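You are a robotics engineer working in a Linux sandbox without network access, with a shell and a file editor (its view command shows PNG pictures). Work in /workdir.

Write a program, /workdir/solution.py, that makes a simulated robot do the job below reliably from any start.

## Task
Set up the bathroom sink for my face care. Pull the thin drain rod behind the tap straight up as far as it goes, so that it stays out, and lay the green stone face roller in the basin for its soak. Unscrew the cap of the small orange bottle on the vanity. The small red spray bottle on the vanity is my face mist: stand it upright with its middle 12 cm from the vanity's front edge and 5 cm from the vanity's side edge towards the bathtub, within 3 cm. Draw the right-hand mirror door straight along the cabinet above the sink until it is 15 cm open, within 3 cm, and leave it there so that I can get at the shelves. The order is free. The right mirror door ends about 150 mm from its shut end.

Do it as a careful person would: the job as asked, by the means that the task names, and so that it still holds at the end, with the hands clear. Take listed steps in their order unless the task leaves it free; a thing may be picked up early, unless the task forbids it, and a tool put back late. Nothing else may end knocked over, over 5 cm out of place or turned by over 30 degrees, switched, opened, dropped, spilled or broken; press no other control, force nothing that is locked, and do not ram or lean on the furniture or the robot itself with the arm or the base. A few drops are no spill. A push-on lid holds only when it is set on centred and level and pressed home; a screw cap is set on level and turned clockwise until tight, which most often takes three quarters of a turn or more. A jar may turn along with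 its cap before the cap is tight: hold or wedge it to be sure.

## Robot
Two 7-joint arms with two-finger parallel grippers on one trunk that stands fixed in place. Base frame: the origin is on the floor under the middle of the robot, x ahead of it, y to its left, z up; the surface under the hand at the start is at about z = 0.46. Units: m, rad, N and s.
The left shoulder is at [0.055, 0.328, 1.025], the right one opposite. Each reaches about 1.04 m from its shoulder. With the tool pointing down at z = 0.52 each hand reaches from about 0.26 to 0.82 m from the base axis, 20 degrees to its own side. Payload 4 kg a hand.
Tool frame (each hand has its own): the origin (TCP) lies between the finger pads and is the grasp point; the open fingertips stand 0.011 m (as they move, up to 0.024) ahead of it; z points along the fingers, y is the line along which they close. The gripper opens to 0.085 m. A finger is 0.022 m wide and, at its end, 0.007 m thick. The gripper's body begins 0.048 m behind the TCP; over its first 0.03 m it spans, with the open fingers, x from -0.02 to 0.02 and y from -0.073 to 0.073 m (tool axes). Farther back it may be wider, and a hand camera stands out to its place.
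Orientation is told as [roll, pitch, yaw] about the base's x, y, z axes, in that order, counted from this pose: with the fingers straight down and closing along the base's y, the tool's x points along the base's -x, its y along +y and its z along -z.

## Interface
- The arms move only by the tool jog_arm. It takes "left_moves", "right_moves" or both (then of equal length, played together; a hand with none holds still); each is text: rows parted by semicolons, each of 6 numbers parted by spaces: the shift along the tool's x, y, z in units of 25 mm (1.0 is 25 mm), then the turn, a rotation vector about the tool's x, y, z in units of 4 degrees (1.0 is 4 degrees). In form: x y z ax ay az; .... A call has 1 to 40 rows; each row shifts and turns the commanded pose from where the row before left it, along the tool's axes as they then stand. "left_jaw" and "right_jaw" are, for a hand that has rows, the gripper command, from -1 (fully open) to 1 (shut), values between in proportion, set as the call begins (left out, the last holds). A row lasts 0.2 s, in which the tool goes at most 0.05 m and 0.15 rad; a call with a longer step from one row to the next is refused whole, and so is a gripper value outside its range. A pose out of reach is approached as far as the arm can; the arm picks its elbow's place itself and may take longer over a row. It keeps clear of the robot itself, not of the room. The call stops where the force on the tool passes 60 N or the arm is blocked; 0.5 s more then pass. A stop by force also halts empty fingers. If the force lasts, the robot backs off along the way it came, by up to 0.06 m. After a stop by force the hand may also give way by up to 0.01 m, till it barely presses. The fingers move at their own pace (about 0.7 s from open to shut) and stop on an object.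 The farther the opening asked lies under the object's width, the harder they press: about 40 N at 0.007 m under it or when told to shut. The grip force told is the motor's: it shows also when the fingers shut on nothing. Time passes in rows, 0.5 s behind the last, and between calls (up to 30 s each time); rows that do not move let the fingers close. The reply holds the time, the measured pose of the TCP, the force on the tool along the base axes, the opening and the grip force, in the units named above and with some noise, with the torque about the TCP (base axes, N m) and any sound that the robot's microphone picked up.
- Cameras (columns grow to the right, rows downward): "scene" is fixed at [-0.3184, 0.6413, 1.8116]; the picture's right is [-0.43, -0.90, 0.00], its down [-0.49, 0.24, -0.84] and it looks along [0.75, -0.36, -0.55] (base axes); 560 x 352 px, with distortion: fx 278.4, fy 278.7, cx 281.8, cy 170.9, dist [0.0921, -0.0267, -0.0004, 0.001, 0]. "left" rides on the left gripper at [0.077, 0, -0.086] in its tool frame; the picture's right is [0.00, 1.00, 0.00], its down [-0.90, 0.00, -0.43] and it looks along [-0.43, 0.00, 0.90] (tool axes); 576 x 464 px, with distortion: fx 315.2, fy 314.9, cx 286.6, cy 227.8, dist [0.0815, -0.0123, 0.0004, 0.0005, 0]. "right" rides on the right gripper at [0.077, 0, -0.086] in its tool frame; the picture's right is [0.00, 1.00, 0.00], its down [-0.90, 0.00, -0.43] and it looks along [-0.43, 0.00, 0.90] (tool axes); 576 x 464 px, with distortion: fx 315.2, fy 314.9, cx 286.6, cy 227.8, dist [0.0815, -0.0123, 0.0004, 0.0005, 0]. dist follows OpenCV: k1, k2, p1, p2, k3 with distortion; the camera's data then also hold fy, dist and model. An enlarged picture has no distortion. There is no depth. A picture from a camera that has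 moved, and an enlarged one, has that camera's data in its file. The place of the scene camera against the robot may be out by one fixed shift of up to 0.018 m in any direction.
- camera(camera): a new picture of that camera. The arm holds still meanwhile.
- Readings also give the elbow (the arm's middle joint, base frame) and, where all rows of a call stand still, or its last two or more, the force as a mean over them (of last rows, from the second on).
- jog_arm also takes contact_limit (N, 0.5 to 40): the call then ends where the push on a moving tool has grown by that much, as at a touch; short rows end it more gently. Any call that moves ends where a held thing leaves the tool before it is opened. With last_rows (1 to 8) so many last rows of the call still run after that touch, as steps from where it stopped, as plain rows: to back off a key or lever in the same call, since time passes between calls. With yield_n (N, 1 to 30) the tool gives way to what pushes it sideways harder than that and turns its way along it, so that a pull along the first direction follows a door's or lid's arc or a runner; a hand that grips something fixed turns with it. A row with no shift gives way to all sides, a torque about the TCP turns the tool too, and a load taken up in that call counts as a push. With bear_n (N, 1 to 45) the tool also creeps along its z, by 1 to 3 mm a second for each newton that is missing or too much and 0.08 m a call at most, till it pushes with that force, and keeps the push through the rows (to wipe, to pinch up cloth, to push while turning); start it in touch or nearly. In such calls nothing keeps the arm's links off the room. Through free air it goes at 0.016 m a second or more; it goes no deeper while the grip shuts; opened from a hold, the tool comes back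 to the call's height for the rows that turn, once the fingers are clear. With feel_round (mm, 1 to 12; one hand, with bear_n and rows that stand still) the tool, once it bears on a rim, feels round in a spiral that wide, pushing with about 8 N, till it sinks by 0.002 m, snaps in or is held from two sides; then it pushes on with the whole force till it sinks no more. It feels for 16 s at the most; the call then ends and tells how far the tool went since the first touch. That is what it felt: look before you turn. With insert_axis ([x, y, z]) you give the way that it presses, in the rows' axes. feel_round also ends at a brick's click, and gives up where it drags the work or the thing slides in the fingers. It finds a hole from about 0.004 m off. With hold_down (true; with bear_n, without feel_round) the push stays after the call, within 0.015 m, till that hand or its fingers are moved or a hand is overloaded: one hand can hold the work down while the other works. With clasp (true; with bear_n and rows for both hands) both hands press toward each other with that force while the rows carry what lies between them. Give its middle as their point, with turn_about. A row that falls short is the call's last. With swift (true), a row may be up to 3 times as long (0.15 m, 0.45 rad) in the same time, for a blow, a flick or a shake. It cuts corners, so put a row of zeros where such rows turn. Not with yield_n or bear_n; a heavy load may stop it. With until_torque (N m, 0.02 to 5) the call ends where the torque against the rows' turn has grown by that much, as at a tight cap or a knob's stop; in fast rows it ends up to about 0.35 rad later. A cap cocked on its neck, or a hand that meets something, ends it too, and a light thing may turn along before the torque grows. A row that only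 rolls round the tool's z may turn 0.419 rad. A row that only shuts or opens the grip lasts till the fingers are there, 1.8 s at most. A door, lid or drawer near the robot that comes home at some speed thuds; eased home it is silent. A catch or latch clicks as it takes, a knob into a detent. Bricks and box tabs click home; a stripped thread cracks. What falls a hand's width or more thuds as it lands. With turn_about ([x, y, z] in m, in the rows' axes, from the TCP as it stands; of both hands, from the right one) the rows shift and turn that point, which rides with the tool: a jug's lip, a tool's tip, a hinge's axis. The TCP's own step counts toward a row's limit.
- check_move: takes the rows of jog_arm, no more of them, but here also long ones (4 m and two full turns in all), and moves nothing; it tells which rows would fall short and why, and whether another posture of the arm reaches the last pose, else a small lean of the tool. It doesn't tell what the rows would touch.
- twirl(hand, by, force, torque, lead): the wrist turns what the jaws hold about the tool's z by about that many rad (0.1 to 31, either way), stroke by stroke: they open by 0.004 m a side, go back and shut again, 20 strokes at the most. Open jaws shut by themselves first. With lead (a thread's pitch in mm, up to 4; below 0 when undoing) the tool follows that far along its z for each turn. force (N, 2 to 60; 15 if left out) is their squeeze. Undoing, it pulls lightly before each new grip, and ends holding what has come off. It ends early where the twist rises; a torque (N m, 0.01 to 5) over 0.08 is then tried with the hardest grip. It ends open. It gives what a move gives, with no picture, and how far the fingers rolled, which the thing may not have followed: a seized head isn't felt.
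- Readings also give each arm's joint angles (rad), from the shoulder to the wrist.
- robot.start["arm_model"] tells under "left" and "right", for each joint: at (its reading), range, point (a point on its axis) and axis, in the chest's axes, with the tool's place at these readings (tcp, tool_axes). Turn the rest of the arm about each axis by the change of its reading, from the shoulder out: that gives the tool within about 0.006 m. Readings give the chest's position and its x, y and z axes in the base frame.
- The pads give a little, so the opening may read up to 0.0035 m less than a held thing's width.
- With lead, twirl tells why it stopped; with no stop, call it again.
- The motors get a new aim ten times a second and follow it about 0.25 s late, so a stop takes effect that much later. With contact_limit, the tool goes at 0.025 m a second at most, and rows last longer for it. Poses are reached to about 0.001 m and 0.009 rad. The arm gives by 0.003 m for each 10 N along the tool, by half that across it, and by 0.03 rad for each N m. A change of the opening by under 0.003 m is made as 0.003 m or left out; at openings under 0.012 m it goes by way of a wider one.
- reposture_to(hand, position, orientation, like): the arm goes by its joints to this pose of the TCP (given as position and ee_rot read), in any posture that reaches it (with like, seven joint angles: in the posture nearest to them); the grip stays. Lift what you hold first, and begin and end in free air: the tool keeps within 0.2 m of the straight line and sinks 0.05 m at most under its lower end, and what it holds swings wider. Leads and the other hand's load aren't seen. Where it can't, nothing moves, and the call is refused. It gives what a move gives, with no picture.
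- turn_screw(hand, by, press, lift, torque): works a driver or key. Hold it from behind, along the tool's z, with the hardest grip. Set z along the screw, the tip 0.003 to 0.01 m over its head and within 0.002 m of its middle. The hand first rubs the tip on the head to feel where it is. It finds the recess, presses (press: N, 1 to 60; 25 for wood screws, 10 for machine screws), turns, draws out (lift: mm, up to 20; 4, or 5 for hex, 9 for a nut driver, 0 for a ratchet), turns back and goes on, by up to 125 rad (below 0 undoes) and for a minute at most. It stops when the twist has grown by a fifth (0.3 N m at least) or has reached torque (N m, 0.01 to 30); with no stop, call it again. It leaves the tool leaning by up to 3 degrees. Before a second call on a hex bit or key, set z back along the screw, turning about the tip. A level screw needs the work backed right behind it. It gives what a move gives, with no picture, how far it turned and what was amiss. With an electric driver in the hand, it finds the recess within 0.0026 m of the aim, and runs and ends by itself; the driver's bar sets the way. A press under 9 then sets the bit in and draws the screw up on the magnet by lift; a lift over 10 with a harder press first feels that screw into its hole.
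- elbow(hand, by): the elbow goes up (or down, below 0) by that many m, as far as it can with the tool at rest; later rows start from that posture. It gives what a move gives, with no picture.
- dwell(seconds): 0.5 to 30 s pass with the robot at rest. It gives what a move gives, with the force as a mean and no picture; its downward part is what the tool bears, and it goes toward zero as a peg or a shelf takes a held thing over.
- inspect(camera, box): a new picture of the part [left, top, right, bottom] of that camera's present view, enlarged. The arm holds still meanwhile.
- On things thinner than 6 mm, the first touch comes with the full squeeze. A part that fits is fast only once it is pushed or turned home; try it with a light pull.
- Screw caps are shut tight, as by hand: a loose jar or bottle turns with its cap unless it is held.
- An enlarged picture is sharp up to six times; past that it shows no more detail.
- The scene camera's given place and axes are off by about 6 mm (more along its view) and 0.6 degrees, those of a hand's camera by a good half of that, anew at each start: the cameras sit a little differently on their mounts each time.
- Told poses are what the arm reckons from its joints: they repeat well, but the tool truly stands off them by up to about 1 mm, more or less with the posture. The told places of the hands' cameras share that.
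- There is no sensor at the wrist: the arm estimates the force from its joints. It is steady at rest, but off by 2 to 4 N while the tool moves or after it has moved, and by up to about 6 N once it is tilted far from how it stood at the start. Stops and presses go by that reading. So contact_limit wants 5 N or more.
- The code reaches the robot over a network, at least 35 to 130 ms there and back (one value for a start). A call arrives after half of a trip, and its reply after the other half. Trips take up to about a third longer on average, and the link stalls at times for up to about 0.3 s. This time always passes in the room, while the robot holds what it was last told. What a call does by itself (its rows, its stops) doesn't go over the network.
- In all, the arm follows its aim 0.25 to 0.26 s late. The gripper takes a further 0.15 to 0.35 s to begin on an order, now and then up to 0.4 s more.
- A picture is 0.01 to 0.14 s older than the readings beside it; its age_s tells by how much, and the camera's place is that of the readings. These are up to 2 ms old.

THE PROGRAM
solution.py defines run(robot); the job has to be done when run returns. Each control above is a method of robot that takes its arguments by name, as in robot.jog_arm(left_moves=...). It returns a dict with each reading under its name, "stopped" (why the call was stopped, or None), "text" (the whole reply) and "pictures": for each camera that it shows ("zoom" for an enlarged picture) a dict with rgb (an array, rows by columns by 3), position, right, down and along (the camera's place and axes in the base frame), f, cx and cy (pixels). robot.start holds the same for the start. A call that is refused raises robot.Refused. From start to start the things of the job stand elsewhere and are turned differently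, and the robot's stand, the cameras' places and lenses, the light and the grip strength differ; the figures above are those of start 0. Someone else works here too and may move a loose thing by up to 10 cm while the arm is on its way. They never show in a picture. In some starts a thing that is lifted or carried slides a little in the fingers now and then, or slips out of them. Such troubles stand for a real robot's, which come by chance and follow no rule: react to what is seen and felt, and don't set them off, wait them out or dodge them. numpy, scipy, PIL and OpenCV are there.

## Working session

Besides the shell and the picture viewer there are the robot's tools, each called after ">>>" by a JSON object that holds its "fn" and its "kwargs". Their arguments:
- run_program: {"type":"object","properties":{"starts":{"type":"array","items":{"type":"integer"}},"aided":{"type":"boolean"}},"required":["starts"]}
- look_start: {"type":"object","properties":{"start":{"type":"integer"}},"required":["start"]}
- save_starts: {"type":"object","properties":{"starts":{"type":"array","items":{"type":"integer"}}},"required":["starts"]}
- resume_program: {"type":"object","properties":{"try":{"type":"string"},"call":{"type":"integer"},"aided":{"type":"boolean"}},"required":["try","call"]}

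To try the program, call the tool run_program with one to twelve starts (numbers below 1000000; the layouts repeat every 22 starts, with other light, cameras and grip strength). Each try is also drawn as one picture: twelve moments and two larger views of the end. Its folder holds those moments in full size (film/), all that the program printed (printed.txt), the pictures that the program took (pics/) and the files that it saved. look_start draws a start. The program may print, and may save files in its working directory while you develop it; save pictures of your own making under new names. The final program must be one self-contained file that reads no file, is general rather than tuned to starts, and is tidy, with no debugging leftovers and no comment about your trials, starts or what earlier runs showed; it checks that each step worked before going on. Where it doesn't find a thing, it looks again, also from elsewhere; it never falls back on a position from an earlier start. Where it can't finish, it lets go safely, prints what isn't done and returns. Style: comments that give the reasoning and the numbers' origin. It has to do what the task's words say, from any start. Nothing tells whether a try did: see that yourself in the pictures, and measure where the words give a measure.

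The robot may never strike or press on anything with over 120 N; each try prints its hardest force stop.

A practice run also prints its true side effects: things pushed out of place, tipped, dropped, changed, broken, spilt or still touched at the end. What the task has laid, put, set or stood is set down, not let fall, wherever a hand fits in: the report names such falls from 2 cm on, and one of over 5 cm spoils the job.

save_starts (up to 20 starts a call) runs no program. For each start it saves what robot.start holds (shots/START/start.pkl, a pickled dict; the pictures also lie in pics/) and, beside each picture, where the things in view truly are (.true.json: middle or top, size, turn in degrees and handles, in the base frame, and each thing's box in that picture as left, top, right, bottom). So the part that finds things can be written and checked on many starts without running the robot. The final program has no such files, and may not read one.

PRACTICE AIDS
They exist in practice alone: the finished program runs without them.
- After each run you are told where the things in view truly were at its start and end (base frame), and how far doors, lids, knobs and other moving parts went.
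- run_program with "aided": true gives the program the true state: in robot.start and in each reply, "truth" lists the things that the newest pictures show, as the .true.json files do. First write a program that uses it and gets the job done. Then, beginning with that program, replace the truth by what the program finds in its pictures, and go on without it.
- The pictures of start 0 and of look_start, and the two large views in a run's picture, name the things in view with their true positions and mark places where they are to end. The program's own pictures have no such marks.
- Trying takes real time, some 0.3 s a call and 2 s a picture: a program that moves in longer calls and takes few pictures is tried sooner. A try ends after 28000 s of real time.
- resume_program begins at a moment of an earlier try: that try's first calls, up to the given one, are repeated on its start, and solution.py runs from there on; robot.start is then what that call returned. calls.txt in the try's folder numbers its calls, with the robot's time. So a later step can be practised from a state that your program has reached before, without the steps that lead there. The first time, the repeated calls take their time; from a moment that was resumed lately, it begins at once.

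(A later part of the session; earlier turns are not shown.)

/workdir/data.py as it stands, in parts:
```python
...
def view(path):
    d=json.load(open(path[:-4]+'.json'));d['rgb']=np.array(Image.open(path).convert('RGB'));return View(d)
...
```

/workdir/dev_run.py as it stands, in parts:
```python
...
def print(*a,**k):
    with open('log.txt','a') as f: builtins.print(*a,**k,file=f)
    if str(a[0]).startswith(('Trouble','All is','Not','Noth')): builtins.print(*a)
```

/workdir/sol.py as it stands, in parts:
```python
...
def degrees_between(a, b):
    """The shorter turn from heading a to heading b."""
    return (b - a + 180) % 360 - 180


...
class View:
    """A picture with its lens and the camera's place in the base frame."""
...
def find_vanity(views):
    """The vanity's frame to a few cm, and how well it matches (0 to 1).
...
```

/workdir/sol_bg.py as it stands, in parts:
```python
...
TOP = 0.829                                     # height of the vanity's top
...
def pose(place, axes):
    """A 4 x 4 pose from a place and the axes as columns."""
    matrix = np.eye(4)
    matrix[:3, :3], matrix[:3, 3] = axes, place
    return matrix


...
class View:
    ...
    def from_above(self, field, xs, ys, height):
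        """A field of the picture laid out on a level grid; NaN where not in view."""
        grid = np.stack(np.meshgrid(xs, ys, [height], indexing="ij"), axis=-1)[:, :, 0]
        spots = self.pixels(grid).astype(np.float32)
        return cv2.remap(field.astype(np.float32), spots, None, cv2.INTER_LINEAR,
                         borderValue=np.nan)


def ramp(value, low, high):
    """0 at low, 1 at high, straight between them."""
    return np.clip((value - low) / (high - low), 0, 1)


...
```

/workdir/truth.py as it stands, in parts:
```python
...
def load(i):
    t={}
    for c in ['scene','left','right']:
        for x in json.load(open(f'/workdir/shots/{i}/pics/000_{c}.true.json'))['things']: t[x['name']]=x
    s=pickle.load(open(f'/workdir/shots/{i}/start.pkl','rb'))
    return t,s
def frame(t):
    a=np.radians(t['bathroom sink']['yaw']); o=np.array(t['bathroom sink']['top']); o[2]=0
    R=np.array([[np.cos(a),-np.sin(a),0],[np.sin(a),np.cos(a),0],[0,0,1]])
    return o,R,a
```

```bash
cd /workdir && sed -n 360,700p src/f_job.py; cat src/g_run.py src/y_debug.py dev_run.py build.sh
```

```text
    def roller_ways(self, place):
        """Ways for the roller from its place to its bed, as poses under its middle, with costs.

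        It crosses the rim side-on and follows the wall down, so that it can't fall far
        if it slips out of the fingers.
        """
        middle, heading = spot_of(place), heading_of(place[:3, 0])
        outline = np.array(list(product(np.linspace(-0.5, 0.5, 5) * ROLLER_LENGTH, (-0.012, 0.012), (0.0,))))
        nearest, ways = heading_of((middle[:2] - BASIN_MIDDLE) / BASIN_HALF), []
        for offset, flip in product((0, -30, 30), (0, 180)):
            outward, along = (BASIN_HALF * aimed(nearest + offset + turn, 0)[:2, 2] for turn in (0, 90))
            rim = BASIN_MIDDLE + outward
            side_on = heading + degrees_between(heading, heading_of(along) + flip)
            lengthwise = side_on + (degrees_between(2 * side_on, 180)) / 2
            stops = np.vstack([np.linspace([*middle[:2], heading], [*rim, side_on], 3, endpoint=False),
                               np.linspace([*rim, side_on], [*ROLLER_BED[:2], lengthwise], 5)])
            way = [level_pose(x, y, np.radians(turn)) for x, y, turn in stops]
            way = [shifted(stop, (surface_height(moved(stop, outline)).max() + 0.012) * UP) for stop in way]
            room = self.planner.room_distance([moved(stop, outline) for stop in way], ("vanity", "roller"))
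            ways.append((way, abs(offset) / 100 + abs(side_on - heading) / 120
                         + 5 * ramp(room.min(), 0.015, 0.0)))
        return ways

    def roller_choices(self, place):
        middle, along = spot_of(place), place[:3, 0]
        balance = middle + 0.008 * along        # the stone head is the heavier end
        options, ways = [], self.roller_ways(place)
        for flip, dip, camera_up in product((0, 180), (90, 75, 60, 45), (True, False)):
            if dip == 90 and not camera_up:
                continue
            axes = aimed(heading_of(along) + flip, dip, camera_up)
            # The pads' lowest corner stays 0.0015 above the top.
            lead = tip_lead(ROLLER_THICKNESS) * axes[:, 2] - 0.011 * abs(axes[2, 0]) * UP
            grasp = pose(balance + 0.0015 * UP - lead + 0.004 * axes[:, 2] * [1, 1, 0], axes)
            for way, cost in ways:
                carried = np.array(way) @ np.linalg.inv(place) @ grasp
                options.append(([*way_to(grasp), *carried, shifted(carried[-1], -0.018 * UP)],
                                cost + (90 - dip) / 40))
        legs = 2 * [(ROLLER_OPENING, ("roller", "vanity"))] + 9 * [(0.03, ("vanity",), ("roller",))]
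        return [choice for hand in HANDS for choice in self.planner.rank(hand, options, legs)]

    def roller_in_basin(self):
        """Look whether the roller lies at the bottom of the basin."""
        self.stow(other_hand(self.near))
        headings = ALL_HEADINGS
        for distance in (0.3, 0.24):
            place = find_roller([self.view_from_above(ROLLER_BED, distance, headings)],
                                BASIN_FLOOR, ROLLER_BED)
            if DEBUG: print('in basin', None if place is None else spot_of(place))
            if place is not None and basin_radius(spot_of(place)) < 0.5:
                return True
            headings = self.other_headings()
        return False

    def lay_roller(self):
        if "roller" not in self.places and self.roller_in_basin():
            return
        hand, script = self.reach_for("roller", self.roller_choices, ROLLER_OPENING)
        *way, laid = script[3:]
        self.hands.take(hand, ROLLER_THICKNESS, "roller")
        del self.places["roller"], self.planner.things["roller"]
        self.carry(hand, way, shifted(laid, -0.02 * UP), 0.03)
        self.hands.line(hand, shifted(way[-1], 0.01 * UP), *way[-2:2:-1], shifted(way[3], 0.1 * UP))
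        if not self.roller_in_basin():
            raise Trouble("the roller doesn't show at the bottom of the basin")

    # --- the bottles ---

    def bend_between(self, name, foot, goal):
        """A corner for a bottle's way that keeps it over the flat and off other things."""
        bends = top_grid(0.02)[2].reshape(-1, 3)
        ways = np.concatenate([np.linspace(foot, bends, 16), np.linspace(bends, goal, 16)])
        gaps = self.planner.room_distance(ways + 0.02 * UP, ("vanity", name)) - BOTTLE_RADIUS
        costs = (np.linalg.norm(bends - foot, axis=1) + np.linalg.norm(bends - goal, axis=1)
                 + 0.05 * np.linalg.norm(bends - (foot + goal) / 2, axis=1)
                 + 0.5 * off_the_flat(ways).mean(axis=0) + 2 * ramp(gaps, 0.025, 0.005).mean(axis=0)
                 + 10 * (gaps.min(axis=0) < 0.004))
        return bends[costs.argmin()]

    def carry_choices(self, name, foot, goal, swings):
        """Ways for either hand to take a bottle at foot and stand it at goal."""
        bend, options = self.bend_between(name, foot, goal), []
        for heading, dip, camera_up, swing in product(
                range(-120, 121, 15), (20, 35, 50, 65, 80), (True, False), swings):
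            grasp = bottle_grasp(foot, heading, dip, camera_up)
            over_bend, stood = (
                shifted(swung(grasp, foot, swing * share), place - foot)
                for share, place in ((0.5, bend), (1.0, goal)))
            lifted = [shifted(tool, CARRY_HEIGHT * UP) for tool in (grasp, over_bend, stood)]
            options.append(([*way_to(grasp), *lifted, *way_to(stood)[::-1]],
                            abs(dip - 45) / 100 + abs(swing) / 60))
        legs = (2 * [(BOTTLE_OPENING,)] + 4 * [(2 * BOTTLE_RADIUS, (), (name,))]
                + 2 * [(BOTTLE_OPENING, (), (name,))])
        return [choice for hand in HANDS for choice in self.planner.rank(hand, options, legs)]

    def stands_at(self, name, goal):
        return np.linalg.norm(spot_of(self.places[name]) - goal) < GOAL_SLACK

    def carry_bottle(self, name, goal, swings):
        """Stand a bottle at a goal, turned by one of the swings (degrees)."""
        hands = self.hands
        hand, script = self.reach_for(
            name, lambda place: self.carry_choices(name, spot_of(place), goal, swings), BOTTLE_OPENING)
        *way, stood, before, above = script[3:]
        hands.take(hand, 2 * BOTTLE_RADIUS, f"{name} bottle")
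        if name == "gel" and self.gel_home is None:
            self.gel_home = spot_of(self.places[name])
        foot = np.linalg.solve(script[2], self.places[name][:, 3])
        try:
            self.carry(hand, way, shifted(stood, -0.006 * UP), BOTTLE_OPENING)
        finally:    # wherever the hand has got to, the bottle is near it
            self.put(name, pose(np.r_[(hands.tool(hand) @ foot)[:2], TOP], np.eye(3)))
        hands.line(hand, before, above)
        if self.find(name, [self.close_look(hand)]) is None:
            self.search(name)
        if not self.stands_at(name, goal):
            raise Trouble(f"the {name} bottle doesn't stand where it was to be set down")

    def place_mist(self):
        if "mist" not in self.places or not self.stands_at("mist", MIST_GOAL):
            self.carry_bottle("mist", MIST_GOAL, (0, -30, 30, -60, 60))
        self.stow(other_hand(self.near))

    # --- the cap ---

    def turn_choices(self, hand, foot, heading):
        """Ways for a hand to come down on the cap and roll 60 degrees either way, with 10 to spare."""
        options = []
        # The fingertips end 0.004 over the cap's lower edge, which rises by 0.003 as it turns.
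        tcp = foot + (CAP_FOOT + 0.004 + tip_lead(2 * CAP_RADIUS)) * UP
        for turn in range(-180, 180, 30):
            grasp = pose(tcp, aimed(heading + turn, 90))
            # Best with the camera facing the holding hand, whose fingers then hide least.
            options.append(([backed(grasp, 0.07), grasp, rolled(grasp, -70), rolled(grasp, 70)],
                            abs(turn) / 200))
        return self.planner.rank(hand, options, 3 * [(CAP_OPENING, ("gel",))], least=0.004)

    def hold_choices(self, place):
        """Ways to hold the bottle from the side that leave the other hand room on the cap.

        At a dip of 14 degrees the hand just clears both the top and the turning hand.
        """
        planner, foot, choices = self.planner, spot_of(place), []
        options = [(way_to(bottle_grasp(foot, heading, 14)), 0.0) for heading in ALL_HEADINGS]
        for holder in HANDS:
            turner, stand, headings = other_hand(holder), planner.stands[holder], []
            if not self.turn_choices(turner, foot, 0.0):
                continue
            for hold in planner.rank(holder, options, 2 * [(BOTTLE_OPENING,)]):
                heading = round(heading_of(hold.script[0][:3, 2]))
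                if heading not in headings and len(headings) < 4:
                    headings.append(heading)
                    planner.stands[holder] = (hold.last, 2 * BOTTLE_RADIUS)
                    choices += [hold._replace(cost=hold.cost + turn.cost)
                                for turn in self.turn_choices(turner, foot, heading)[:1]]
            planner.stands[holder] = stand
        return choices

    def work_spot(self):
        """The nearest place on the top where both hands can work on the bottle."""
        place = self.places["gel"]
        spots = [np.array([x, y, TOP]) for x, y in (
            (-0.14, -0.25), (-0.19, -0.25), (-0.2, -0.19), (-0.2, -0.13), (-0.205, -0.06), (-0.2, 0.13))]
        spots.sort(key=lambda spot: np.linalg.norm(spot - spot_of(place)))
        try:
            for spot in [spot_of(place)] + spots:
                self.put("gel", pose(spot, np.eye(3)))
                if (self.planner.room_distance(spot + 0.01 * UP, ("vanity", "gel")) > 0.03
                        and self.hold_choices(self.places["gel"])):
                    return spot
        finally:
            self.put("gel", place)
        raise Trouble("there is no place where both hands reach the bottle")

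    def cap_choices(self, hand, foot):
        """Ways to set the cap that a hand holds down beside the bottle, off the bottle's way home."""
        tool = self.hands.aim(hand)
        home = foot if self.gel_home is None else self.gel_home
        bend = self.bend_between("gel", foot, home)
        way_home = np.vstack([np.linspace(foot, bend, 20), np.linspace(bend, home, 20)])
        options = []
        for heading, distance, roll in product(
                ALL_HEADINGS, (0.055, 0.07, 0.09, 0.12, 0.16), range(-150, 61, 30)):
            spot = foot + distance * aimed(heading, 0)[:, 2]
            if off_the_flat(spot) < 0.5 and np.linalg.norm(way_home - spot, axis=1).min() > 0.05:
                over = shifted(rolled(tool, roll), (spot - spot_of(tool)) * [1, 1, 0])
                # There the fingertips are 0.01 above the top.
                low = shifted(over, (TOP + 0.01 + tip_lead(2 * CAP_RADIUS) - tool[2, 3]) * UP)
                options.append(([over, low, shifted(low, -0.008 * UP), shifted(over, 0.04 * UP)],
                                10 * distance + 2 * off_the_flat(spot) + abs(roll) / 200))
        legs = [(2 * CAP_RADIUS,)] + 3 * [(CAP_OPENING, ("vanity",))]
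        return self.planner.rank_from_here(hand, options, legs, least=0.004)

    def lay_cap(self, choices):
        if not choices:
            raise Trouble("there is no room to set the cap down")
        hand, (_, over, low, laid, clear) = choices[0].hand, choices[0].script
        self.heads["gel"] = BOTTLE_NECK
        self.carry(hand, [over, low], shifted(laid, -0.005 * UP), CAP_OPENING)
        self.put("cap", pose(np.r_[laid[:2, 3], TOP], np.eye(3)))
        self.hands.line(hand, clear)
        self.stow(hand)

    def leave_bottle(self, hand, grasp):
        # The pull on the cap may have raised the bottle by a millimetre or two.
        self.hands.lower(hand, shifted(grasp, -0.002 * UP))
        self.hands.grip(hand, BOTTLE_OPENING)
        self.loaded.discard(hand)
        self.withdraw(hand)
        self.stow(hand)

    def loosen_cap(self, hand, grasp):
        """Break the cap's seal; grasp is the pose for a full grip on it.

        The seal takes some 0.45 N m, and a weak grip slips at half of that.  So the
        fingertips are shut on the rim of the cap's top, where they wedge, and press
        down while they turn, as one does with a tight cap.  Returns whether they held.
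        """
        hands = self.hands
        # The tips wedge only on the top 0.002, so the hand feels for that from above.
        for rise in np.arange(0.011, -0.004, -0.001):
            hands.settle(hand, shifted(rolled(grasp, -30), rise * UP))
            if hands.grip(hand, 0.0) > 1.5 * CAP_RADIUS:
                break
            hands.grip(hand, CAP_OPENING)
        else:
            raise Trouble("the fingers don't meet the cap")
        hands.ease(hand)
        if DEBUG: print('rim', round(rise, 4), hands.width(hand), hands.tool(hand)[:3, 3], hands.force(hand))
        rim, rest = hands.aim(hand), hands.force(hand)[2]
        # The arm gives by 0.35 to 0.85 mm for each newton, by its posture: three steps get there.
        give, stopped = 0.00035, None
        for _ in range(3):
            sunk = rim[2, 3] - hands.tool(hand)[2, 3]
            if stopped or sunk > 0.004:     # the tips have slid off the rim
                break
            stopped = hands.jog(hand, [shifted(rim, -(sunk + give * CAP_PRESS) * UP)], speed=0.02)
            lag = hands.tool(hand)[2, 3] - hands.aim(hand)[2, 3]
            give = np.clip(lag / max(hands.force(hand)[2] - rest, 5.0), 0.0003, 1.5 * give)
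            if DEBUG: print('  pressed', hands.width(hand), hands.tool(hand)[:3, 3], hands.force(hand), round(lag, 4))
        if not stopped:
            hands.jog(hand, [rolled(hands.aim(hand), 60)])      # the seal holds for 30 degrees
        if DEBUG: print('  turned', hands.width(hand), hands.tool(hand)[:3, 3], hands.force(hand), [(x['yaw'], x['tilt']) for x in self.robot.camera(camera=other_hand(hand)).get('truth') or [] if 'gel' in x['name']])
        held = not stopped and rim[2, 3] - hands.tool(hand)[2, 3] < 0.004
        hands.ease(hand)
        hands.grip(hand, CAP_OPENING)
        return held

    def cap_is_free(self, hand):
        """Lift the gripped cap by 0.006: while the thread holds it, the arms give instead.

        A free cap is lifted clear of the neck.
        """
        hands, holder = self.hands, other_hand(hand)
        hands.ease(hand)
        seat, apart = hands.aim(hand), hands.tool(hand)[2, 3] - hands.tool(holder)[2, 3]
        hands.jog(hand, [shifted(seat, 0.006 * UP)], speed=0.02)
        if DEBUG: print('  lifted', round(hands.tool(hand)[2, 3] - hands.tool(holder)[2, 3] - apart, 4), hands.tool(hand)[:3, 3], hands.force(hand), hands.force(holder), hands.width(hand), hands.width(holder))
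        if (hands.tool(hand)[2, 3] - hands.tool(holder)[2, 3] > apart + 0.003
                and not hands.jog(hand, [shifted(seat, 0.02 * UP)], speed=0.01, contact_limit=8)
                and hands.width(hand) > 1.5 * CAP_RADIUS):
            return True
        if hands.width(hand) < 1.5 * CAP_RADIUS:
            raise Trouble("the cap has slipped out of the fingers")
        hands.jog(hand, [seat], speed=0.02)
        return False

    def turn_cap_off(self, hand, planned):
        """Turn the cap, a third of a turn with each grip, until it comes up off the neck."""
        hands, grasp = self.hands, planned
        for stroke in range(21):
            # The first stroke centres the hand.  The thread is 1.3 turns long, so a cap
            # that is still on after five more strokes is still sealed.
            if stroke % 5 == 1 and not self.loosen_cap(hand, grasp):
                self.loosen_cap(hand, grasp)
            hands.settle(hand, rolled(grasp, -60))
            hands.take(hand, 2 * CAP_RADIUS, "cap")
            hands.ease(hand)
            hands.line(hand, rolled(hands.aim(hand), 120))
            # The cap draws the hand onto its axis, which the pictures tell to within 0.003.
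            off = (spot_of(hands.tool(hand)) - spot_of(planned)) * [1, 1, 0]
            grasp = shifted(planned, off.clip(-0.003, 0.003))
            if self.cap_is_free(hand):
                self.loaded.add(hand)
                return
            hands.grip(hand, CAP_OPENING)
        raise Trouble("the cap doesn't come off")

    def unscrew(self):
        """Hold the bottle with one hand while the other turns the cap off and sets it down."""
        hands = self.hands
        holder, hold = self.reach_for("gel", self.hold_choices, BOTTLE_OPENING)
        hands.take(holder, 2 * BOTTLE_RADIUS, "gel bottle")
        self.loaded.add(holder)
        turner, planned = other_hand(holder), spot_of(self.places["gel"])
        turn = hands.travel(self.turn_choices(turner, planned, heading_of(hold[2][:3, 2])), CAP_OPENING)
        # The holding fingers have centred the bottle between them; how deep it stands in
        # them shows better from above.
        self.find("gel", [self.close_look(turner)])
        deeper = np.cross(hold[2][:3, 1], UP)
        foot = planned + deeper * np.clip((spot_of(self.places["gel"]) - planned) @ deeper / 2, -0.003, 0.003)
        self.turn_cap_off(turner, shifted(turn.script[1], foot - planned))
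        choices = self.cap_choices(turner, foot)
        if choices:
            self.lay_cap(choices)
            self.leave_bottle(holder, hold[2])
        else:       # in a corner the holding hand may cover all of the top that is free
            self.leave_bottle(holder, hold[2])
            self.lay_cap(self.cap_choices(turner, foot))

    def open_gel(self):
        """Unscrew the cap; if both hands can't reach the bottle, fetch it and take it back."""
        if self.heads["gel"] is CAP:
            if "gel" not in self.places:
                self.search("gel")
            for hand in HANDS:
                self.stow(hand)
            spot = self.work_spot()
            if DEBUG: print('work spot', spot)
            if not self.stands_at("gel", spot):
                self.carry_bottle("gel", spot, (0,))
                for hand in HANDS:
                    self.stow(hand)
            self.unscrew()
        self.search("gel")
        if self.gel_home is not None and not self.stands_at("gel", self.gel_home):
            for hand in HANDS:
                self.stow(hand)
            self.carry_bottle("gel", self.gel_home, (0,))
        self.stow(other_hand(self.near))

    # --- the end ---

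    def review(self):
        """Look at the mist once more, since someone else works here, and leave the hands clear."""
        self.search("mist")
        self.place_mist()
        self.stow(self.near)


def attempt(job, what, step):
    """Try a step up to three times; returns whether it worked."""
    for _ in range(3):
        try:
            step()
            return True
        except (Trouble, job.robot.Refused) as trouble:
            print(f"Trouble with {what}: {trouble}.")
        with suppress(job.robot.Refused):
            job.let_go()
    return False


def run(robot):
    job = Job(robot)
    if DEBUG: job.TF = true_frame(robot)
    if not attempt(job, "finding the vanity", job.locate_vanity):
        print("Nothing is done: the vanity wasn't found.")
        return
    if DEBUG and job.TF is not None: D=np.linalg.inv(job.TF)@job.planner.frame;print('FRAME ERR',D[:3,3],D[1,0])
    # The open bottle comes last, when the least is left to do around it.
    steps = {"the drain rod": job.pull_rod, "the mirror door": job.open_door,
             "the face roller": job.lay_roller, "the face mist": job.place_mist,
             "the orange bottle": job.open_gel, "the last look": job.review}
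    undone = [what for what, step in steps.items() if not attempt(job, what, step)]
    print(f"Not done: {', '.join(undone)}." if undone else "All is done.")
DEBUG=False
def true_frame(robot):
    t={x['name']:x for x in robot.start.get('truth',[])}
    if t: return level_pose(*t['bathroom sink']['top'][:2],np.radians(t['bathroom sink']['yaw']))
def report(J,name,place):
    if place is None: return
    if getattr(J,'TF',None) is None: return print('   seen',name,place[:3,3])
    k={'mist':'face mist bottle','gel':'travel shower gel','roller':'jade face roller'}[name]
    tr=[x for x in J.hands.last_truth if x['name']==k]
    e=None if not tr else (moved(J.planner.frame,place[:3,3])-tr[0]['centre'])@J.TF[:3,:3]
    print('   seen',name,place[:3,3],'err mm',None if e is None else (e[:2]*1000).round(1),'t',J.hands.reading['clock'])
DEBUG=True
np.set_printoptions(precision=4,suppress=True,linewidth=200)
import builtins
def print(*a,**k):
    with open('log.txt','a') as f: builtins.print(*a,**k,file=f)
    if str(a[0]).startswith(('Trouble','All is','Not','Noth')): builtins.print(*a)
cat src/[a-z]_*.py > sol.py
```

```bash
cd /workdir && cat t_coarse.py data.py truth.py mont.py; ls runs/039_start102 runs/039_start102/pics; cat runs/039_start102/log.txt runs/039_start102/printed.txt; cat runs/039_start108/printed.txt
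```

```text
from sol import *
from truth import *
import time
for i in range(62):
    t,s=load(i);o,R,a=frame(t);out=[]
    for cams in (['scene','left','right'],['scene']):
        t0=time.time();p,sc=find_vanity([View(s['pictures'][c]) for c in cams])
        out.append(f'{np.hypot(*(p[:2]-o[:2]))*1000:4.0f}mm {np.degrees(p[2]-a):4.0f}deg {sc:.2f}')
    print(i,*out,end=' | ' if i%3<2 else '\n')
print(time.time()-t0)
"""labelled hand pictures from aided runs"""
import re,glob,json,numpy as np
from PIL import Image
import sol,truth
from sol import *
def nums(s): return np.array([float(x) for x in re.findall(r'-?\d+\.?\d*(?:e-?\d+)?',s)])
def view(path):
    d=json.load(open(path[:-4]+'.json'));d['rgb']=np.array(Image.open(path).convert('RGB'));return View(d)
def tframe(i):
    t,s=truth.load(i%22);o,R,a=truth.frame(t);return pose(o,R)
def shots(run):
    """(path, view, hand, {name: true xy in the program's frame})"""
    i=int(re.search(r'start(\d+)',run).group(1));TF=tframe(i)
    import os;L=open(run+('/log.txt' if os.path.exists(run+'/log.txt') else '/printed.txt')).read().split('\n')
    v=[l for l in L if l.startswith('vanity')][0];n=nums(v);F=level_pose(*n[:3])
    times=[float(l.split()[1]) for l in open(run+'/calls.txt') if l.rstrip().endswith('camera')]
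    pics=sorted(p for p in glob.glob(run+'/pics/*.png') if '/000_' not in p)
    near=re.search(r'_(left|right)\.',pics[0]).group(1);mounts={near:n[3:9],other_hand(near):np.zeros(6)};best=0.55
    for l in L:
        if l.startswith('mount '+other_hand(near)):
            m=nums(l)
            if m[6]>best and (abs(m[:6])<3*MOUNT_SPREAD).all(): best=m[6];mounts[other_hand(near)]=m[:6]
    known={'mist':[],'gel':[]}
    for l in L:
        m=re.match(r'\s+seen (mist|gel) \[(.*?)\] err mm \[(.*?)\] t (.*)',l)
        if m: known[m.group(1)].append((float(m.group(4)),nums(m.group(2))[:2]-nums(m.group(3))/1000))
    out=[]
    for p,t in zip(pics,times):
        V=view(p);hand=re.search(r'_(left|right)\.',p).group(1);V.frame=F;V.mount=mounts[hand];lab={}
        for name,k in known.items():
            a=[x for tt,x in k if tt<=t+0.3] or [x for tt,x in k][:1];b=[x for tt,x in k if tt>=t-0.3] or a[-1:]
            if a and np.linalg.norm(a[-1]-b[0])<0.004: lab[name]=a[-1]
        if 'start14' in run and '015' in run and t>560: lab.pop('gel',None)
        out.append((p,V,hand,lab))
    return out
import json,pickle,numpy as np
def load(i):
    t={}
    for c in ['scene','left','right']:
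        for x in json.load(open(f'/workdir/shots/{i}/pics/000_{c}.true.json'))['things']: t[x['name']]=x
    s=pickle.load(open(f'/workdir/shots/{i}/start.pkl','rb'))
    return t,s
def frame(t):
    a=np.radians(t['bathroom sink']['yaw']); o=np.array(t['bathroom sink']['top']); o[2]=0
    R=np.array([[np.cos(a),-np.sin(a),0],[np.sin(a),np.cos(a),0],[0,0,1]])
    return o,R,a
import sys
from PIL import Image
def mont(out,files,cols=2,scale=1):
    ims=[Image.open(f).convert('RGB') for f in files]
    ims=[i.resize((int(i.width*scale),int(i.height*scale)),Image.LANCZOS) if scale!=1 else i for i in ims]
    w=max(i.width for i in ims);h=max(i.height for i in ims)
    M=Image.new('RGB',(w*min(cols,len(ims)),h*((len(ims)+cols-1)//cols)))
    for k,im in enumerate(ims): M.paste(im,((k%cols)*w,(k//cols)*h))
    M.save(out)
if __name__=='__main__': mont('/workdir/v/m.png',sys.argv[3:],int(sys.argv[1]),float(sys.argv[2]))
runs/039_start102:
calls.txt
film
film.png
log.txt
pics
printed.txt
solution.py

runs/039_start102/pics:
000_left.json
000_left.png
000_right.json
000_right.png
000_scene.json
000_scene.png
elbow left [ 1.562 -0.22   1.333  1.623  0.213  1.571  2.904] [0.3412]
elbow right [ 1.559 -0.218  1.33   1.623  0.211  1.573  2.904] [0.3376]
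Trouble with finding the vanity: no clear posture reaches it.
Trouble with finding the vanity: no clear posture reaches it.
Trouble with finding the vanity: no clear posture reaches it.
Nothing is done: the vanity wasn't found.
Trouble with finding the vanity: no clear posture reaches it.
Trouble with finding the vanity: no clear posture reaches it.
Trouble with finding the vanity: no clear posture reaches it.
Nothing is done: the vanity wasn't found.
Trouble with finding the vanity: no clear posture reaches it.
Trouble with finding the vanity: no clear posture reaches it.
Trouble with finding the vanity: no clear posture reaches it.
Nothing is done: the vanity wasn't found.
```

```bash
cd /workdir && cat > t_c2.py <<'E'
from sol import *
import data,truth
for i in (102,108):
    V=[data.view(f'runs/039_start{i}/pics/000_{c}.png') for c in ('scene','left','right')]
    t,s=truth.load(i%22);o,R,a=truth.frame(t)
    print(i,'true',o,np.degrees(a))
    for vs in (V,V[:1],V[1:]):
        p,sc=find_vanity(vs);print('  ',p[:2],np.degrees(p[2]),sc)
E
python3 t_c2.py; python3 mont.py 3 0.8 runs/039_start102/pics/000_{scene,left,right}.png runs/039_start108/pics/000_{scene,left,right}.png
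```

```text
102 true [ 0.408 -0.646  0.   ] -45.0
   [ 1.6  -0.97] -45.0 0.55367005
   [ 1.6  -0.97] -45.0 0.55367005
   [0.68 0.49] 90.0 0.5137755
108 true [0.545 0.482 0.   ] 0.0
   [ 1.51 -1.19] 0.0 0.6754285
   [ 1.51 -1.19] 0.0 0.6754285
   [0.51 0.32] -9.0 0.51867884
```

View /workdir/v/m.png

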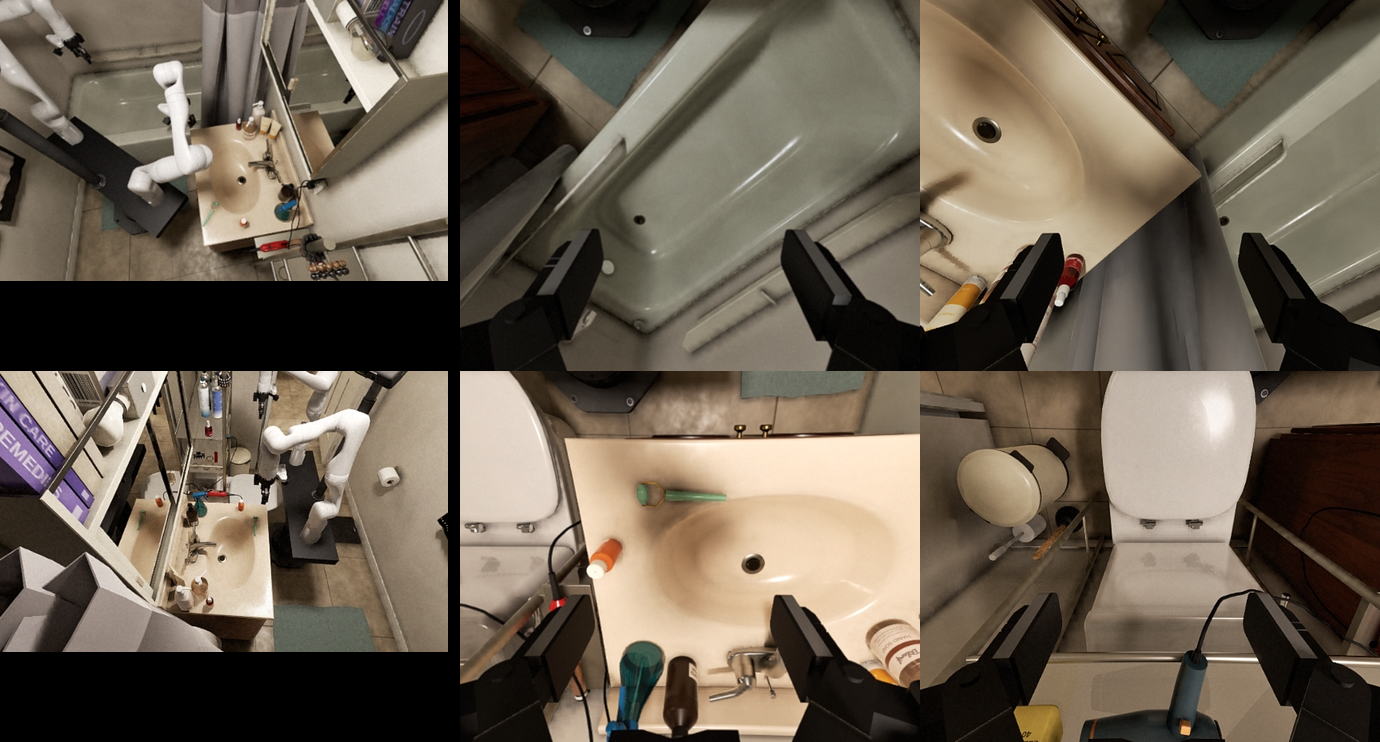

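>>> {"fn": "save_starts", "kwargs": {"starts": [1000,1001,1002,1003,1004,1005,1006,1007,1008,1009,1010,1011,1012,1013,1014,1015,1016,1017,1018,1019]}}

```text
shots/1000: start.pkl, pics/000_scene.true.json, pics/000_right.true.json, pics/000_left.true.json
shots/1001: start.pkl, pics/000_scene.true.json, pics/000_right.true.json, pics/000_left.true.json
shots/1002: start.pkl, pics/000_scene.true.json, pics/000_right.true.json, pics/000_left.true.json
shots/1003: start.pkl, pics/000_scene.true.json, pics/000_right.true.json, pics/000_left.true.json
shots/1004: start.pkl, pics/000_scene.true.json, pics/000_right.true.json, pics/000_left.true.json
shots/1005: start.pkl, pics/000_scene.true.json, pics/000_right.true.json, pics/000_left.true.json
shots/1006: start.pkl, pics/000_scene.true.json, pics/000_right.true.json, pics/000_left.true.json
shots/1007: start.pkl, pics/000_scene.true.json, pics/000_right.true.json, pics/000_left.true.json
shots/1008: start.pkl, pics/000_scene.true.json, pics/000_right.true.json, pics/000_left.true.json
shots/1009: start.pkl, pics/000_scene.true.json, pics/000_right.true.json, pics/000_left.true.json
shots/1010: start.pkl, pics/000_scene.true.json, pics/000_right.true.json, pics/000_left.true.json
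shots/1011: start.pkl, pics/000_scene.true.json, pics/000_right.true.json, pics/000_left.true.json
shots/1012: start.pkl, pics/000_scene.true.json, pics/000_right.true.json, pics/000_left.true.json
shots/1013: start.pkl, pics/000_scene.true.json, pics/000_right.true.json, pics/000_left.true.json
shots/1014: start.pkl, pics/000_scene.true.json, pics/000_right.true.json, pics/000_left.true.json
shots/1015: start.pkl, pics/000_scene.true.json, pics/000_right.true.json, pics/000_left.true.json
shots/1016: start.pkl, pics/000_scene.true.json, pics/000_right.true.json, pics/000_left.true.json
shots/1017: start.pkl, pics/000_scene.true.json, pics/000_right.true.json, pics/000_left.true.json
shots/1018: start.pkl, pics/000_scene.true.json, pics/000_right.true.json, pics/000_left.true.json
shots/1019: start.pkl, pics/000_scene.true.json, pics/000_right.true.json, pics/000_left.true.json
```

```bash
cd /workdir; ls shots | wc -l
```

```text
82
```

>>> {"fn": "save_starts", "kwargs": {"starts": [1020,1021,1022,1023,1024,1025,1026,1027,1028,1029,1030,1031,1032,1033,1034,1035,1036,1037,1038,1039]}}

```text
shots/1020: start.pkl, pics/000_scene.true.json, pics/000_right.true.json, pics/000_left.true.json
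shots/1021: start.pkl, pics/000_scene.true.json, pics/000_right.true.json, pics/000_left.true.json
shots/1022: start.pkl, pics/000_scene.true.json, pics/000_right.true.json, pics/000_left.true.json
shots/1023: start.pkl, pics/000_scene.true.json, pics/000_right.true.json, pics/000_left.true.json
shots/1024: start.pkl, pics/000_scene.true.json, pics/000_right.true.json, pics/000_left.true.json
shots/1025: start.pkl, pics/000_scene.true.json, pics/000_right.true.json, pics/000_left.true.json
shots/1026: start.pkl, pics/000_scene.true.json, pics/000_right.true.json, pics/000_left.true.json
shots/1027: start.pkl, pics/000_scene.true.json, pics/000_right.true.json, pics/000_left.true.json
shots/1028: start.pkl, pics/000_scene.true.json, pics/000_right.true.json, pics/000_left.true.json
shots/1029: start.pkl, pics/000_scene.true.json, pics/000_right.true.json, pics/000_left.true.json
shots/1030: start.pkl, pics/000_scene.true.json, pics/000_right.true.json, pics/000_left.true.json
shots/1031: start.pkl, pics/000_scene.true.json, pics/000_right.true.json, pics/000_left.true.json
shots/1032: start.pkl, pics/000_scene.true.json, pics/000_right.true.json, pics/000_left.true.json
shots/1033: start.pkl, pics/000_scene.true.json, pics/000_right.true.json, pics/000_left.true.json
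shots/1034: start.pkl, pics/000_scene.true.json, pics/000_right.true.json, pics/000_left.true.json
shots/1035: start.pkl, pics/000_scene.true.json, pics/000_right.true.json, pics/000_left.true.json
shots/1036: start.pkl, pics/000_scene.true.json, pics/000_right.true.json, pics/000_left.true.json
shots/1037: start.pkl, pics/000_scene.true.json, pics/000_right.true.json, pics/000_left.true.json
shots/1038: start.pkl, pics/000_scene.true.json, pics/000_right.true.json, pics/000_left.true.json
shots/1039: start.pkl, pics/000_scene.true.json, pics/000_right.true.json, pics/000_left.true.json
```

>>> {"fn": "save_starts", "kwargs": {"starts": [1040,1041,1042,1043,1044,1045,1046,1047,1048,1049,1050,1051,1052,1053,1054,1055,1056,1057,1058,1059]}}

```text
shots/1040: start.pkl, pics/000_scene.true.json, pics/000_right.true.json, pics/000_left.true.json
shots/1041: start.pkl, pics/000_scene.true.json, pics/000_right.true.json, pics/000_left.true.json
shots/1042: start.pkl, pics/000_scene.true.json, pics/000_right.true.json, pics/000_left.true.json
shots/1043: start.pkl, pics/000_scene.true.json, pics/000_right.true.json, pics/000_left.true.json
shots/1044: start.pkl, pics/000_scene.true.json, pics/000_right.true.json, pics/000_left.true.json
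shots/1045: start.pkl, pics/000_scene.true.json, pics/000_right.true.json, pics/000_left.true.json
shots/1046: start.pkl, pics/000_scene.true.json, pics/000_right.true.json, pics/000_left.true.json
shots/1047: start.pkl, pics/000_scene.true.json, pics/000_right.true.json, pics/000_left.true.json
shots/1048: start.pkl, pics/000_scene.true.json, pics/000_right.true.json, pics/000_left.true.json
shots/1049: start.pkl, pics/000_scene.true.json, pics/000_right.true.json, pics/000_left.true.json
shots/1050: start.pkl, pics/000_scene.true.json, pics/000_right.true.json, pics/000_left.true.json
shots/1051: start.pkl, pics/000_scene.true.json, pics/000_right.true.json, pics/000_left.true.json
shots/1052: start.pkl, pics/000_scene.true.json, pics/000_right.true.json, pics/000_left.true.json
shots/1053: start.pkl, pics/000_scene.true.json, pics/000_right.true.json, pics/000_left.true.json
shots/1054: start.pkl, pics/000_scene.true.json, pics/000_right.true.json, pics/000_left.true.json
shots/1055: start.pkl, pics/000_scene.true.json, pics/000_right.true.json, pics/000_left.true.json
shots/1056: start.pkl, pics/000_scene.true.json, pics/000_right.true.json, pics/000_left.true.json
shots/1057: start.pkl, pics/000_scene.true.json, pics/000_right.true.json, pics/000_left.true.json
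shots/1058: start.pkl, pics/000_scene.true.json, pics/000_right.true.json, pics/000_left.true.json
shots/1059: start.pkl, pics/000_scene.true.json, pics/000_right.true.json, pics/000_left.true.json
```

>>> {"fn": "save_starts", "kwargs": {"starts": [1060,1061,1062,1063,1064,1065,1066,1067,1068,1069,1070,1071,1072,1073,1074,1075,1076,1077,1078,1079]}}

```text
shots/1060: start.pkl, pics/000_scene.true.json, pics/000_right.true.json, pics/000_left.true.json
shots/1061: start.pkl, pics/000_scene.true.json, pics/000_right.true.json, pics/000_left.true.json
shots/1062: start.pkl, pics/000_scene.true.json, pics/000_right.true.json, pics/000_left.true.json
shots/1063: start.pkl, pics/000_scene.true.json, pics/000_right.true.json, pics/000_left.true.json
shots/1064: start.pkl, pics/000_scene.true.json, pics/000_right.true.json, pics/000_left.true.json
shots/1065: start.pkl, pics/000_scene.true.json, pics/000_right.true.json, pics/000_left.true.json
shots/1066: start.pkl, pics/000_scene.true.json, pics/000_right.true.json, pics/000_left.true.json
shots/1067: start.pkl, pics/000_scene.true.json, pics/000_right.true.json, pics/000_left.true.json
shots/1068: start.pkl, pics/000_scene.true.json, pics/000_right.true.json, pics/000_left.true.json
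shots/1069: start.pkl, pics/000_scene.true.json, pics/000_right.true.json, pics/000_left.true.json
shots/1070: start.pkl, pics/000_scene.true.json, pics/000_right.true.json, pics/000_left.true.json
shots/1071: start.pkl, pics/000_scene.true.json, pics/000_right.true.json, pics/000_left.true.json
shots/1072: start.pkl, pics/000_scene.true.json, pics/000_right.true.json, pics/000_left.true.json
shots/1073: start.pkl, pics/000_scene.true.json, pics/000_right.true.json, pics/000_left.true.json
shots/1074: start.pkl, pics/000_scene.true.json, pics/000_right.true.json, pics/000_left.true.json
shots/1075: start.pkl, pics/000_scene.true.json, pics/000_right.true.json, pics/000_left.true.json
shots/1076: start.pkl, pics/000_scene.true.json, pics/000_right.true.json, pics/000_left.true.json
shots/1077: start.pkl, pics/000_scene.true.json, pics/000_right.true.json, pics/000_left.true.json
shots/1078: start.pkl, pics/000_scene.true.json, pics/000_right.true.json, pics/000_left.true.json
shots/1079: start.pkl, pics/000_scene.true.json, pics/000_right.true.json, pics/000_left.true.json
```

>>> {"fn": "save_starts", "kwargs": {"starts": [1080,1081,1082,1083,1084,1085,1086,1087,1088,1089,1090,1091,1092,1093,1094,1095,1096,1097,1098,1099]}}

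```text
shots/1080: start.pkl, pics/000_scene.true.json, pics/000_right.true.json, pics/000_left.true.json
shots/1081: start.pkl, pics/000_scene.true.json, pics/000_right.true.json, pics/000_left.true.json
shots/1082: start.pkl, pics/000_scene.true.json, pics/000_right.true.json, pics/000_left.true.json
shots/1083: start.pkl, pics/000_scene.true.json, pics/000_right.true.json, pics/000_left.true.json
shots/1084: start.pkl, pics/000_scene.true.json, pics/000_right.true.json, pics/000_left.true.json
shots/1085: start.pkl, pics/000_scene.true.json, pics/000_right.true.json, pics/000_left.true.json
shots/1086: start.pkl, pics/000_scene.true.json, pics/000_right.true.json, pics/000_left.true.json
shots/1087: start.pkl, pics/000_scene.true.json, pics/000_right.true.json, pics/000_left.true.json
shots/1088: start.pkl, pics/000_scene.true.json, pics/000_right.true.json, pics/000_left.true.json
shots/1089: start.pkl, pics/000_scene.true.json, pics/000_right.true.json, pics/000_left.true.json
shots/1090: start.pkl, pics/000_scene.true.json, pics/000_right.true.json, pics/000_left.true.json
shots/1091: start.pkl, pics/000_scene.true.json, pics/000_right.true.json, pics/000_left.true.json
shots/1092: start.pkl, pics/000_scene.true.json, pics/000_right.true.json, pics/000_left.true.json
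shots/1093: start.pkl, pics/000_scene.true.json, pics/000_right.true.json, pics/000_left.true.json
shots/1094: start.pkl, pics/000_scene.true.json, pics/000_right.true.json, pics/000_left.true.json
shots/1095: start.pkl, pics/000_scene.true.json, pics/000_right.true.json, pics/000_left.true.json
shots/1096: start.pkl, pics/000_scene.true.json, pics/000_right.true.json, pics/000_left.true.json
shots/1097: start.pkl, pics/000_scene.true.json, pics/000_right.true.json, pics/000_left.true.json
shots/1098: start.pkl, pics/000_scene.true.json, pics/000_right.true.json, pics/000_left.true.json
shots/1099: start.pkl, pics/000_scene.true.json, pics/000_right.true.json, pics/000_left.true.json
```

```bash
cd /workdir && cat > t_c3.py <<'E'
"""coarse finder on all saved starts: python t_c3.py part(0|1)"""
import sys,glob,time
from sol import *
import data,truth
def cases():
    ids=sorted(int(p.split('/')[-1]) for p in glob.glob('shots/*'))
    for i in ids:
        t,s=truth.load(i);o,R,a=truth.frame(t)
        yield i,[View(s['pictures'][c]) for c in ('scene','left','right')],o,a
    for run in sorted(glob.glob('runs/03[89]_start*')):
        i=int(run.split('start')[1]);t,s=truth.load(i%22);o,R,a=truth.frame(t)
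        yield i,[data.view(f'{run}/pics/000_{c}.png') for c in ('scene','left','right')],o,a
if __name__=='__main__':
    part=int(sys.argv[1]);E=[];t0=time.time()
    for k,(i,V,o,a) in enumerate(cases()):
        if k%2!=part: continue
        p,sc=find_vanity(V);e=np.hypot(*(p[:2]-o[:2]))*1000;da=abs(degrees_between(np.degrees(a),np.degrees(p[2])))
        E.append((e,da,sc))
        if e>40 or da>5 or sc<0.45: print(i,i%22,f'{e:.0f}mm {da:.0f}deg {sc:.2f}',p.round(2))
    E=np.array(E);print(len(E),'median',np.median(E,axis=0).round(2),'p95',np.percentile(E,95,axis=0).round(2),'min sc',E[:,2].min().round(2),'t',(time.time()-t0)/len(E))
E
export OMP_NUM_THREADS=1 OPENBLAS_NUM_THREADS=1; (python3 t_c3.py 0 > v/c0.txt &  python3 t_c3.py 1 > v/c1.txt; wait); cat v/c0.txt v/c1.txt
python3 - <<'E'
import truth,glob,numpy as np
S=set()
for p in glob.glob('/workdir/shots/*'):
    i=int(p.split('/')[-1]);t,s=truth.load(i);o,R,a=truth.frame(t)
    S.add((i%22,round(o[0],3),round(o[1],3),round(np.degrees(a))))
print(len(S),sorted(S))
E
```

```text
1004 14 76mm 30deg 0.59 [ 0.48 -0.67 -0.26]
1076 20 27mm 6deg 0.54 [ 0.53  0.46 -0.1 ]
1092 14 1086mm 45deg 0.64 [ 1.37 -1.15 -1.57]
91 median [13.   0.   0.7] p95 [28.19  3.    0.85] min sc 0.53 t 0.42567762699755995
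1049 15 4mm 9deg 0.69 [0.65 0.41 0.94]
1095 17 1129mm 18deg 0.70 [ 1.45  1.17 -0.31]
102 14 1235mm 0deg 0.55 [ 1.6  -0.97 -0.79]
108 20 1930mm 0deg 0.68 [ 1.51 -1.19  0.  ]
91 median [13.   0.   0.7] p95 [31.89  3.    0.79] min sc 0.51 t 0.4258480334019923
22 [(0, np.float64(0.545), np.float64(0.432), 0), (1, np.float64(0.716), np.float64(0.337), 45), (2, np.float64(0.545), np.float64(0.432), 0), (3, np.float64(0.595), np.float64(0.432), 0), (4, np.float64(0.549), np.float64(-0.504), -45), (5, np.float64(0.646), np.float64(0.408), 45), (6, np.float64(0.575), np.float64(0.479), 45), (7, np.float64(0.716), np.float64(0.337), 45), (8, np.float64(0.595), np.float64(0.432), 0), (9, np.float64(0.646), np.float64(0.408), 45), (10, np.float64(0.716), np.float64(0.337), 45), (11, np.float64(0.645), np.float64(0.432), 0), (12, np.float64(0.716), np.float64(0.337), 45), (13, np.float64(0.595), np.float64(0.432), 0), (14, np.float64(0.408), np.float64(-0.646), -45), (15, np.float64(0.646), np.float64(0.408), 45), (16, np.float64(0.595), np.float64(0.432), 0), (17, np.float64(0.595), np.float64(0.432), 0), (18, np.float64(0.575), np.float64(0.479), 45), (19, np.float64(0.645), np.float64(0.432), 0), (20, np.float64(0.545), np.float64(0.482), 0), (21, np.float64(0.545), np.float64(0.432), 0)]
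```

```bash
cd /workdir && cat > t_c4.py <<'E'
import sys
from t_c3 import *
from PIL import Image
want=[int(a) for a in sys.argv[1:]];rows=[]
for i in want:
    t,s=truth.load(i);o,R,a=truth.frame(t);row=[]
    for c in ('scene','left','right'):
        v=View(s['pictures'][c]);v.frame=pose(o,R)
        xs,ys=np.arange(-.5,.5,.005),np.arange(-.55,.55,.005)
        im=np.stack([v.from_above(v.rgb[...,k],xs,ys,TOP) for k in range(3)],-1)
        red, green, blue = v.rgb.transpose(2, 0, 1)
        warmth = (red - blue) / (red + blue + 0.05)
        bright = v.grey / max(np.percentile(v.grey, 97), 0.3)
        cream = ramp(bright, 0.5, 0.8) * ramp(warmth, 0.0, 0.04) * ramp(warmth, 0.45, 0.3)
        cr=np.repeat(v.from_above(cream,xs,ys,TOP)[...,None],3,-1)
        row+= [np.nan_to_num(im)[::-1,::-1],np.nan_to_num(cr,nan=.3)[::-1,::-1]]
    rows.append(np.hstack(row))
Image.fromarray(np.uint8(np.vstack(rows)*255)).save('v/m.png')
E
python3 t_c4.py 1004 1049 1076 1092 1095
```

```text
(no output)
```

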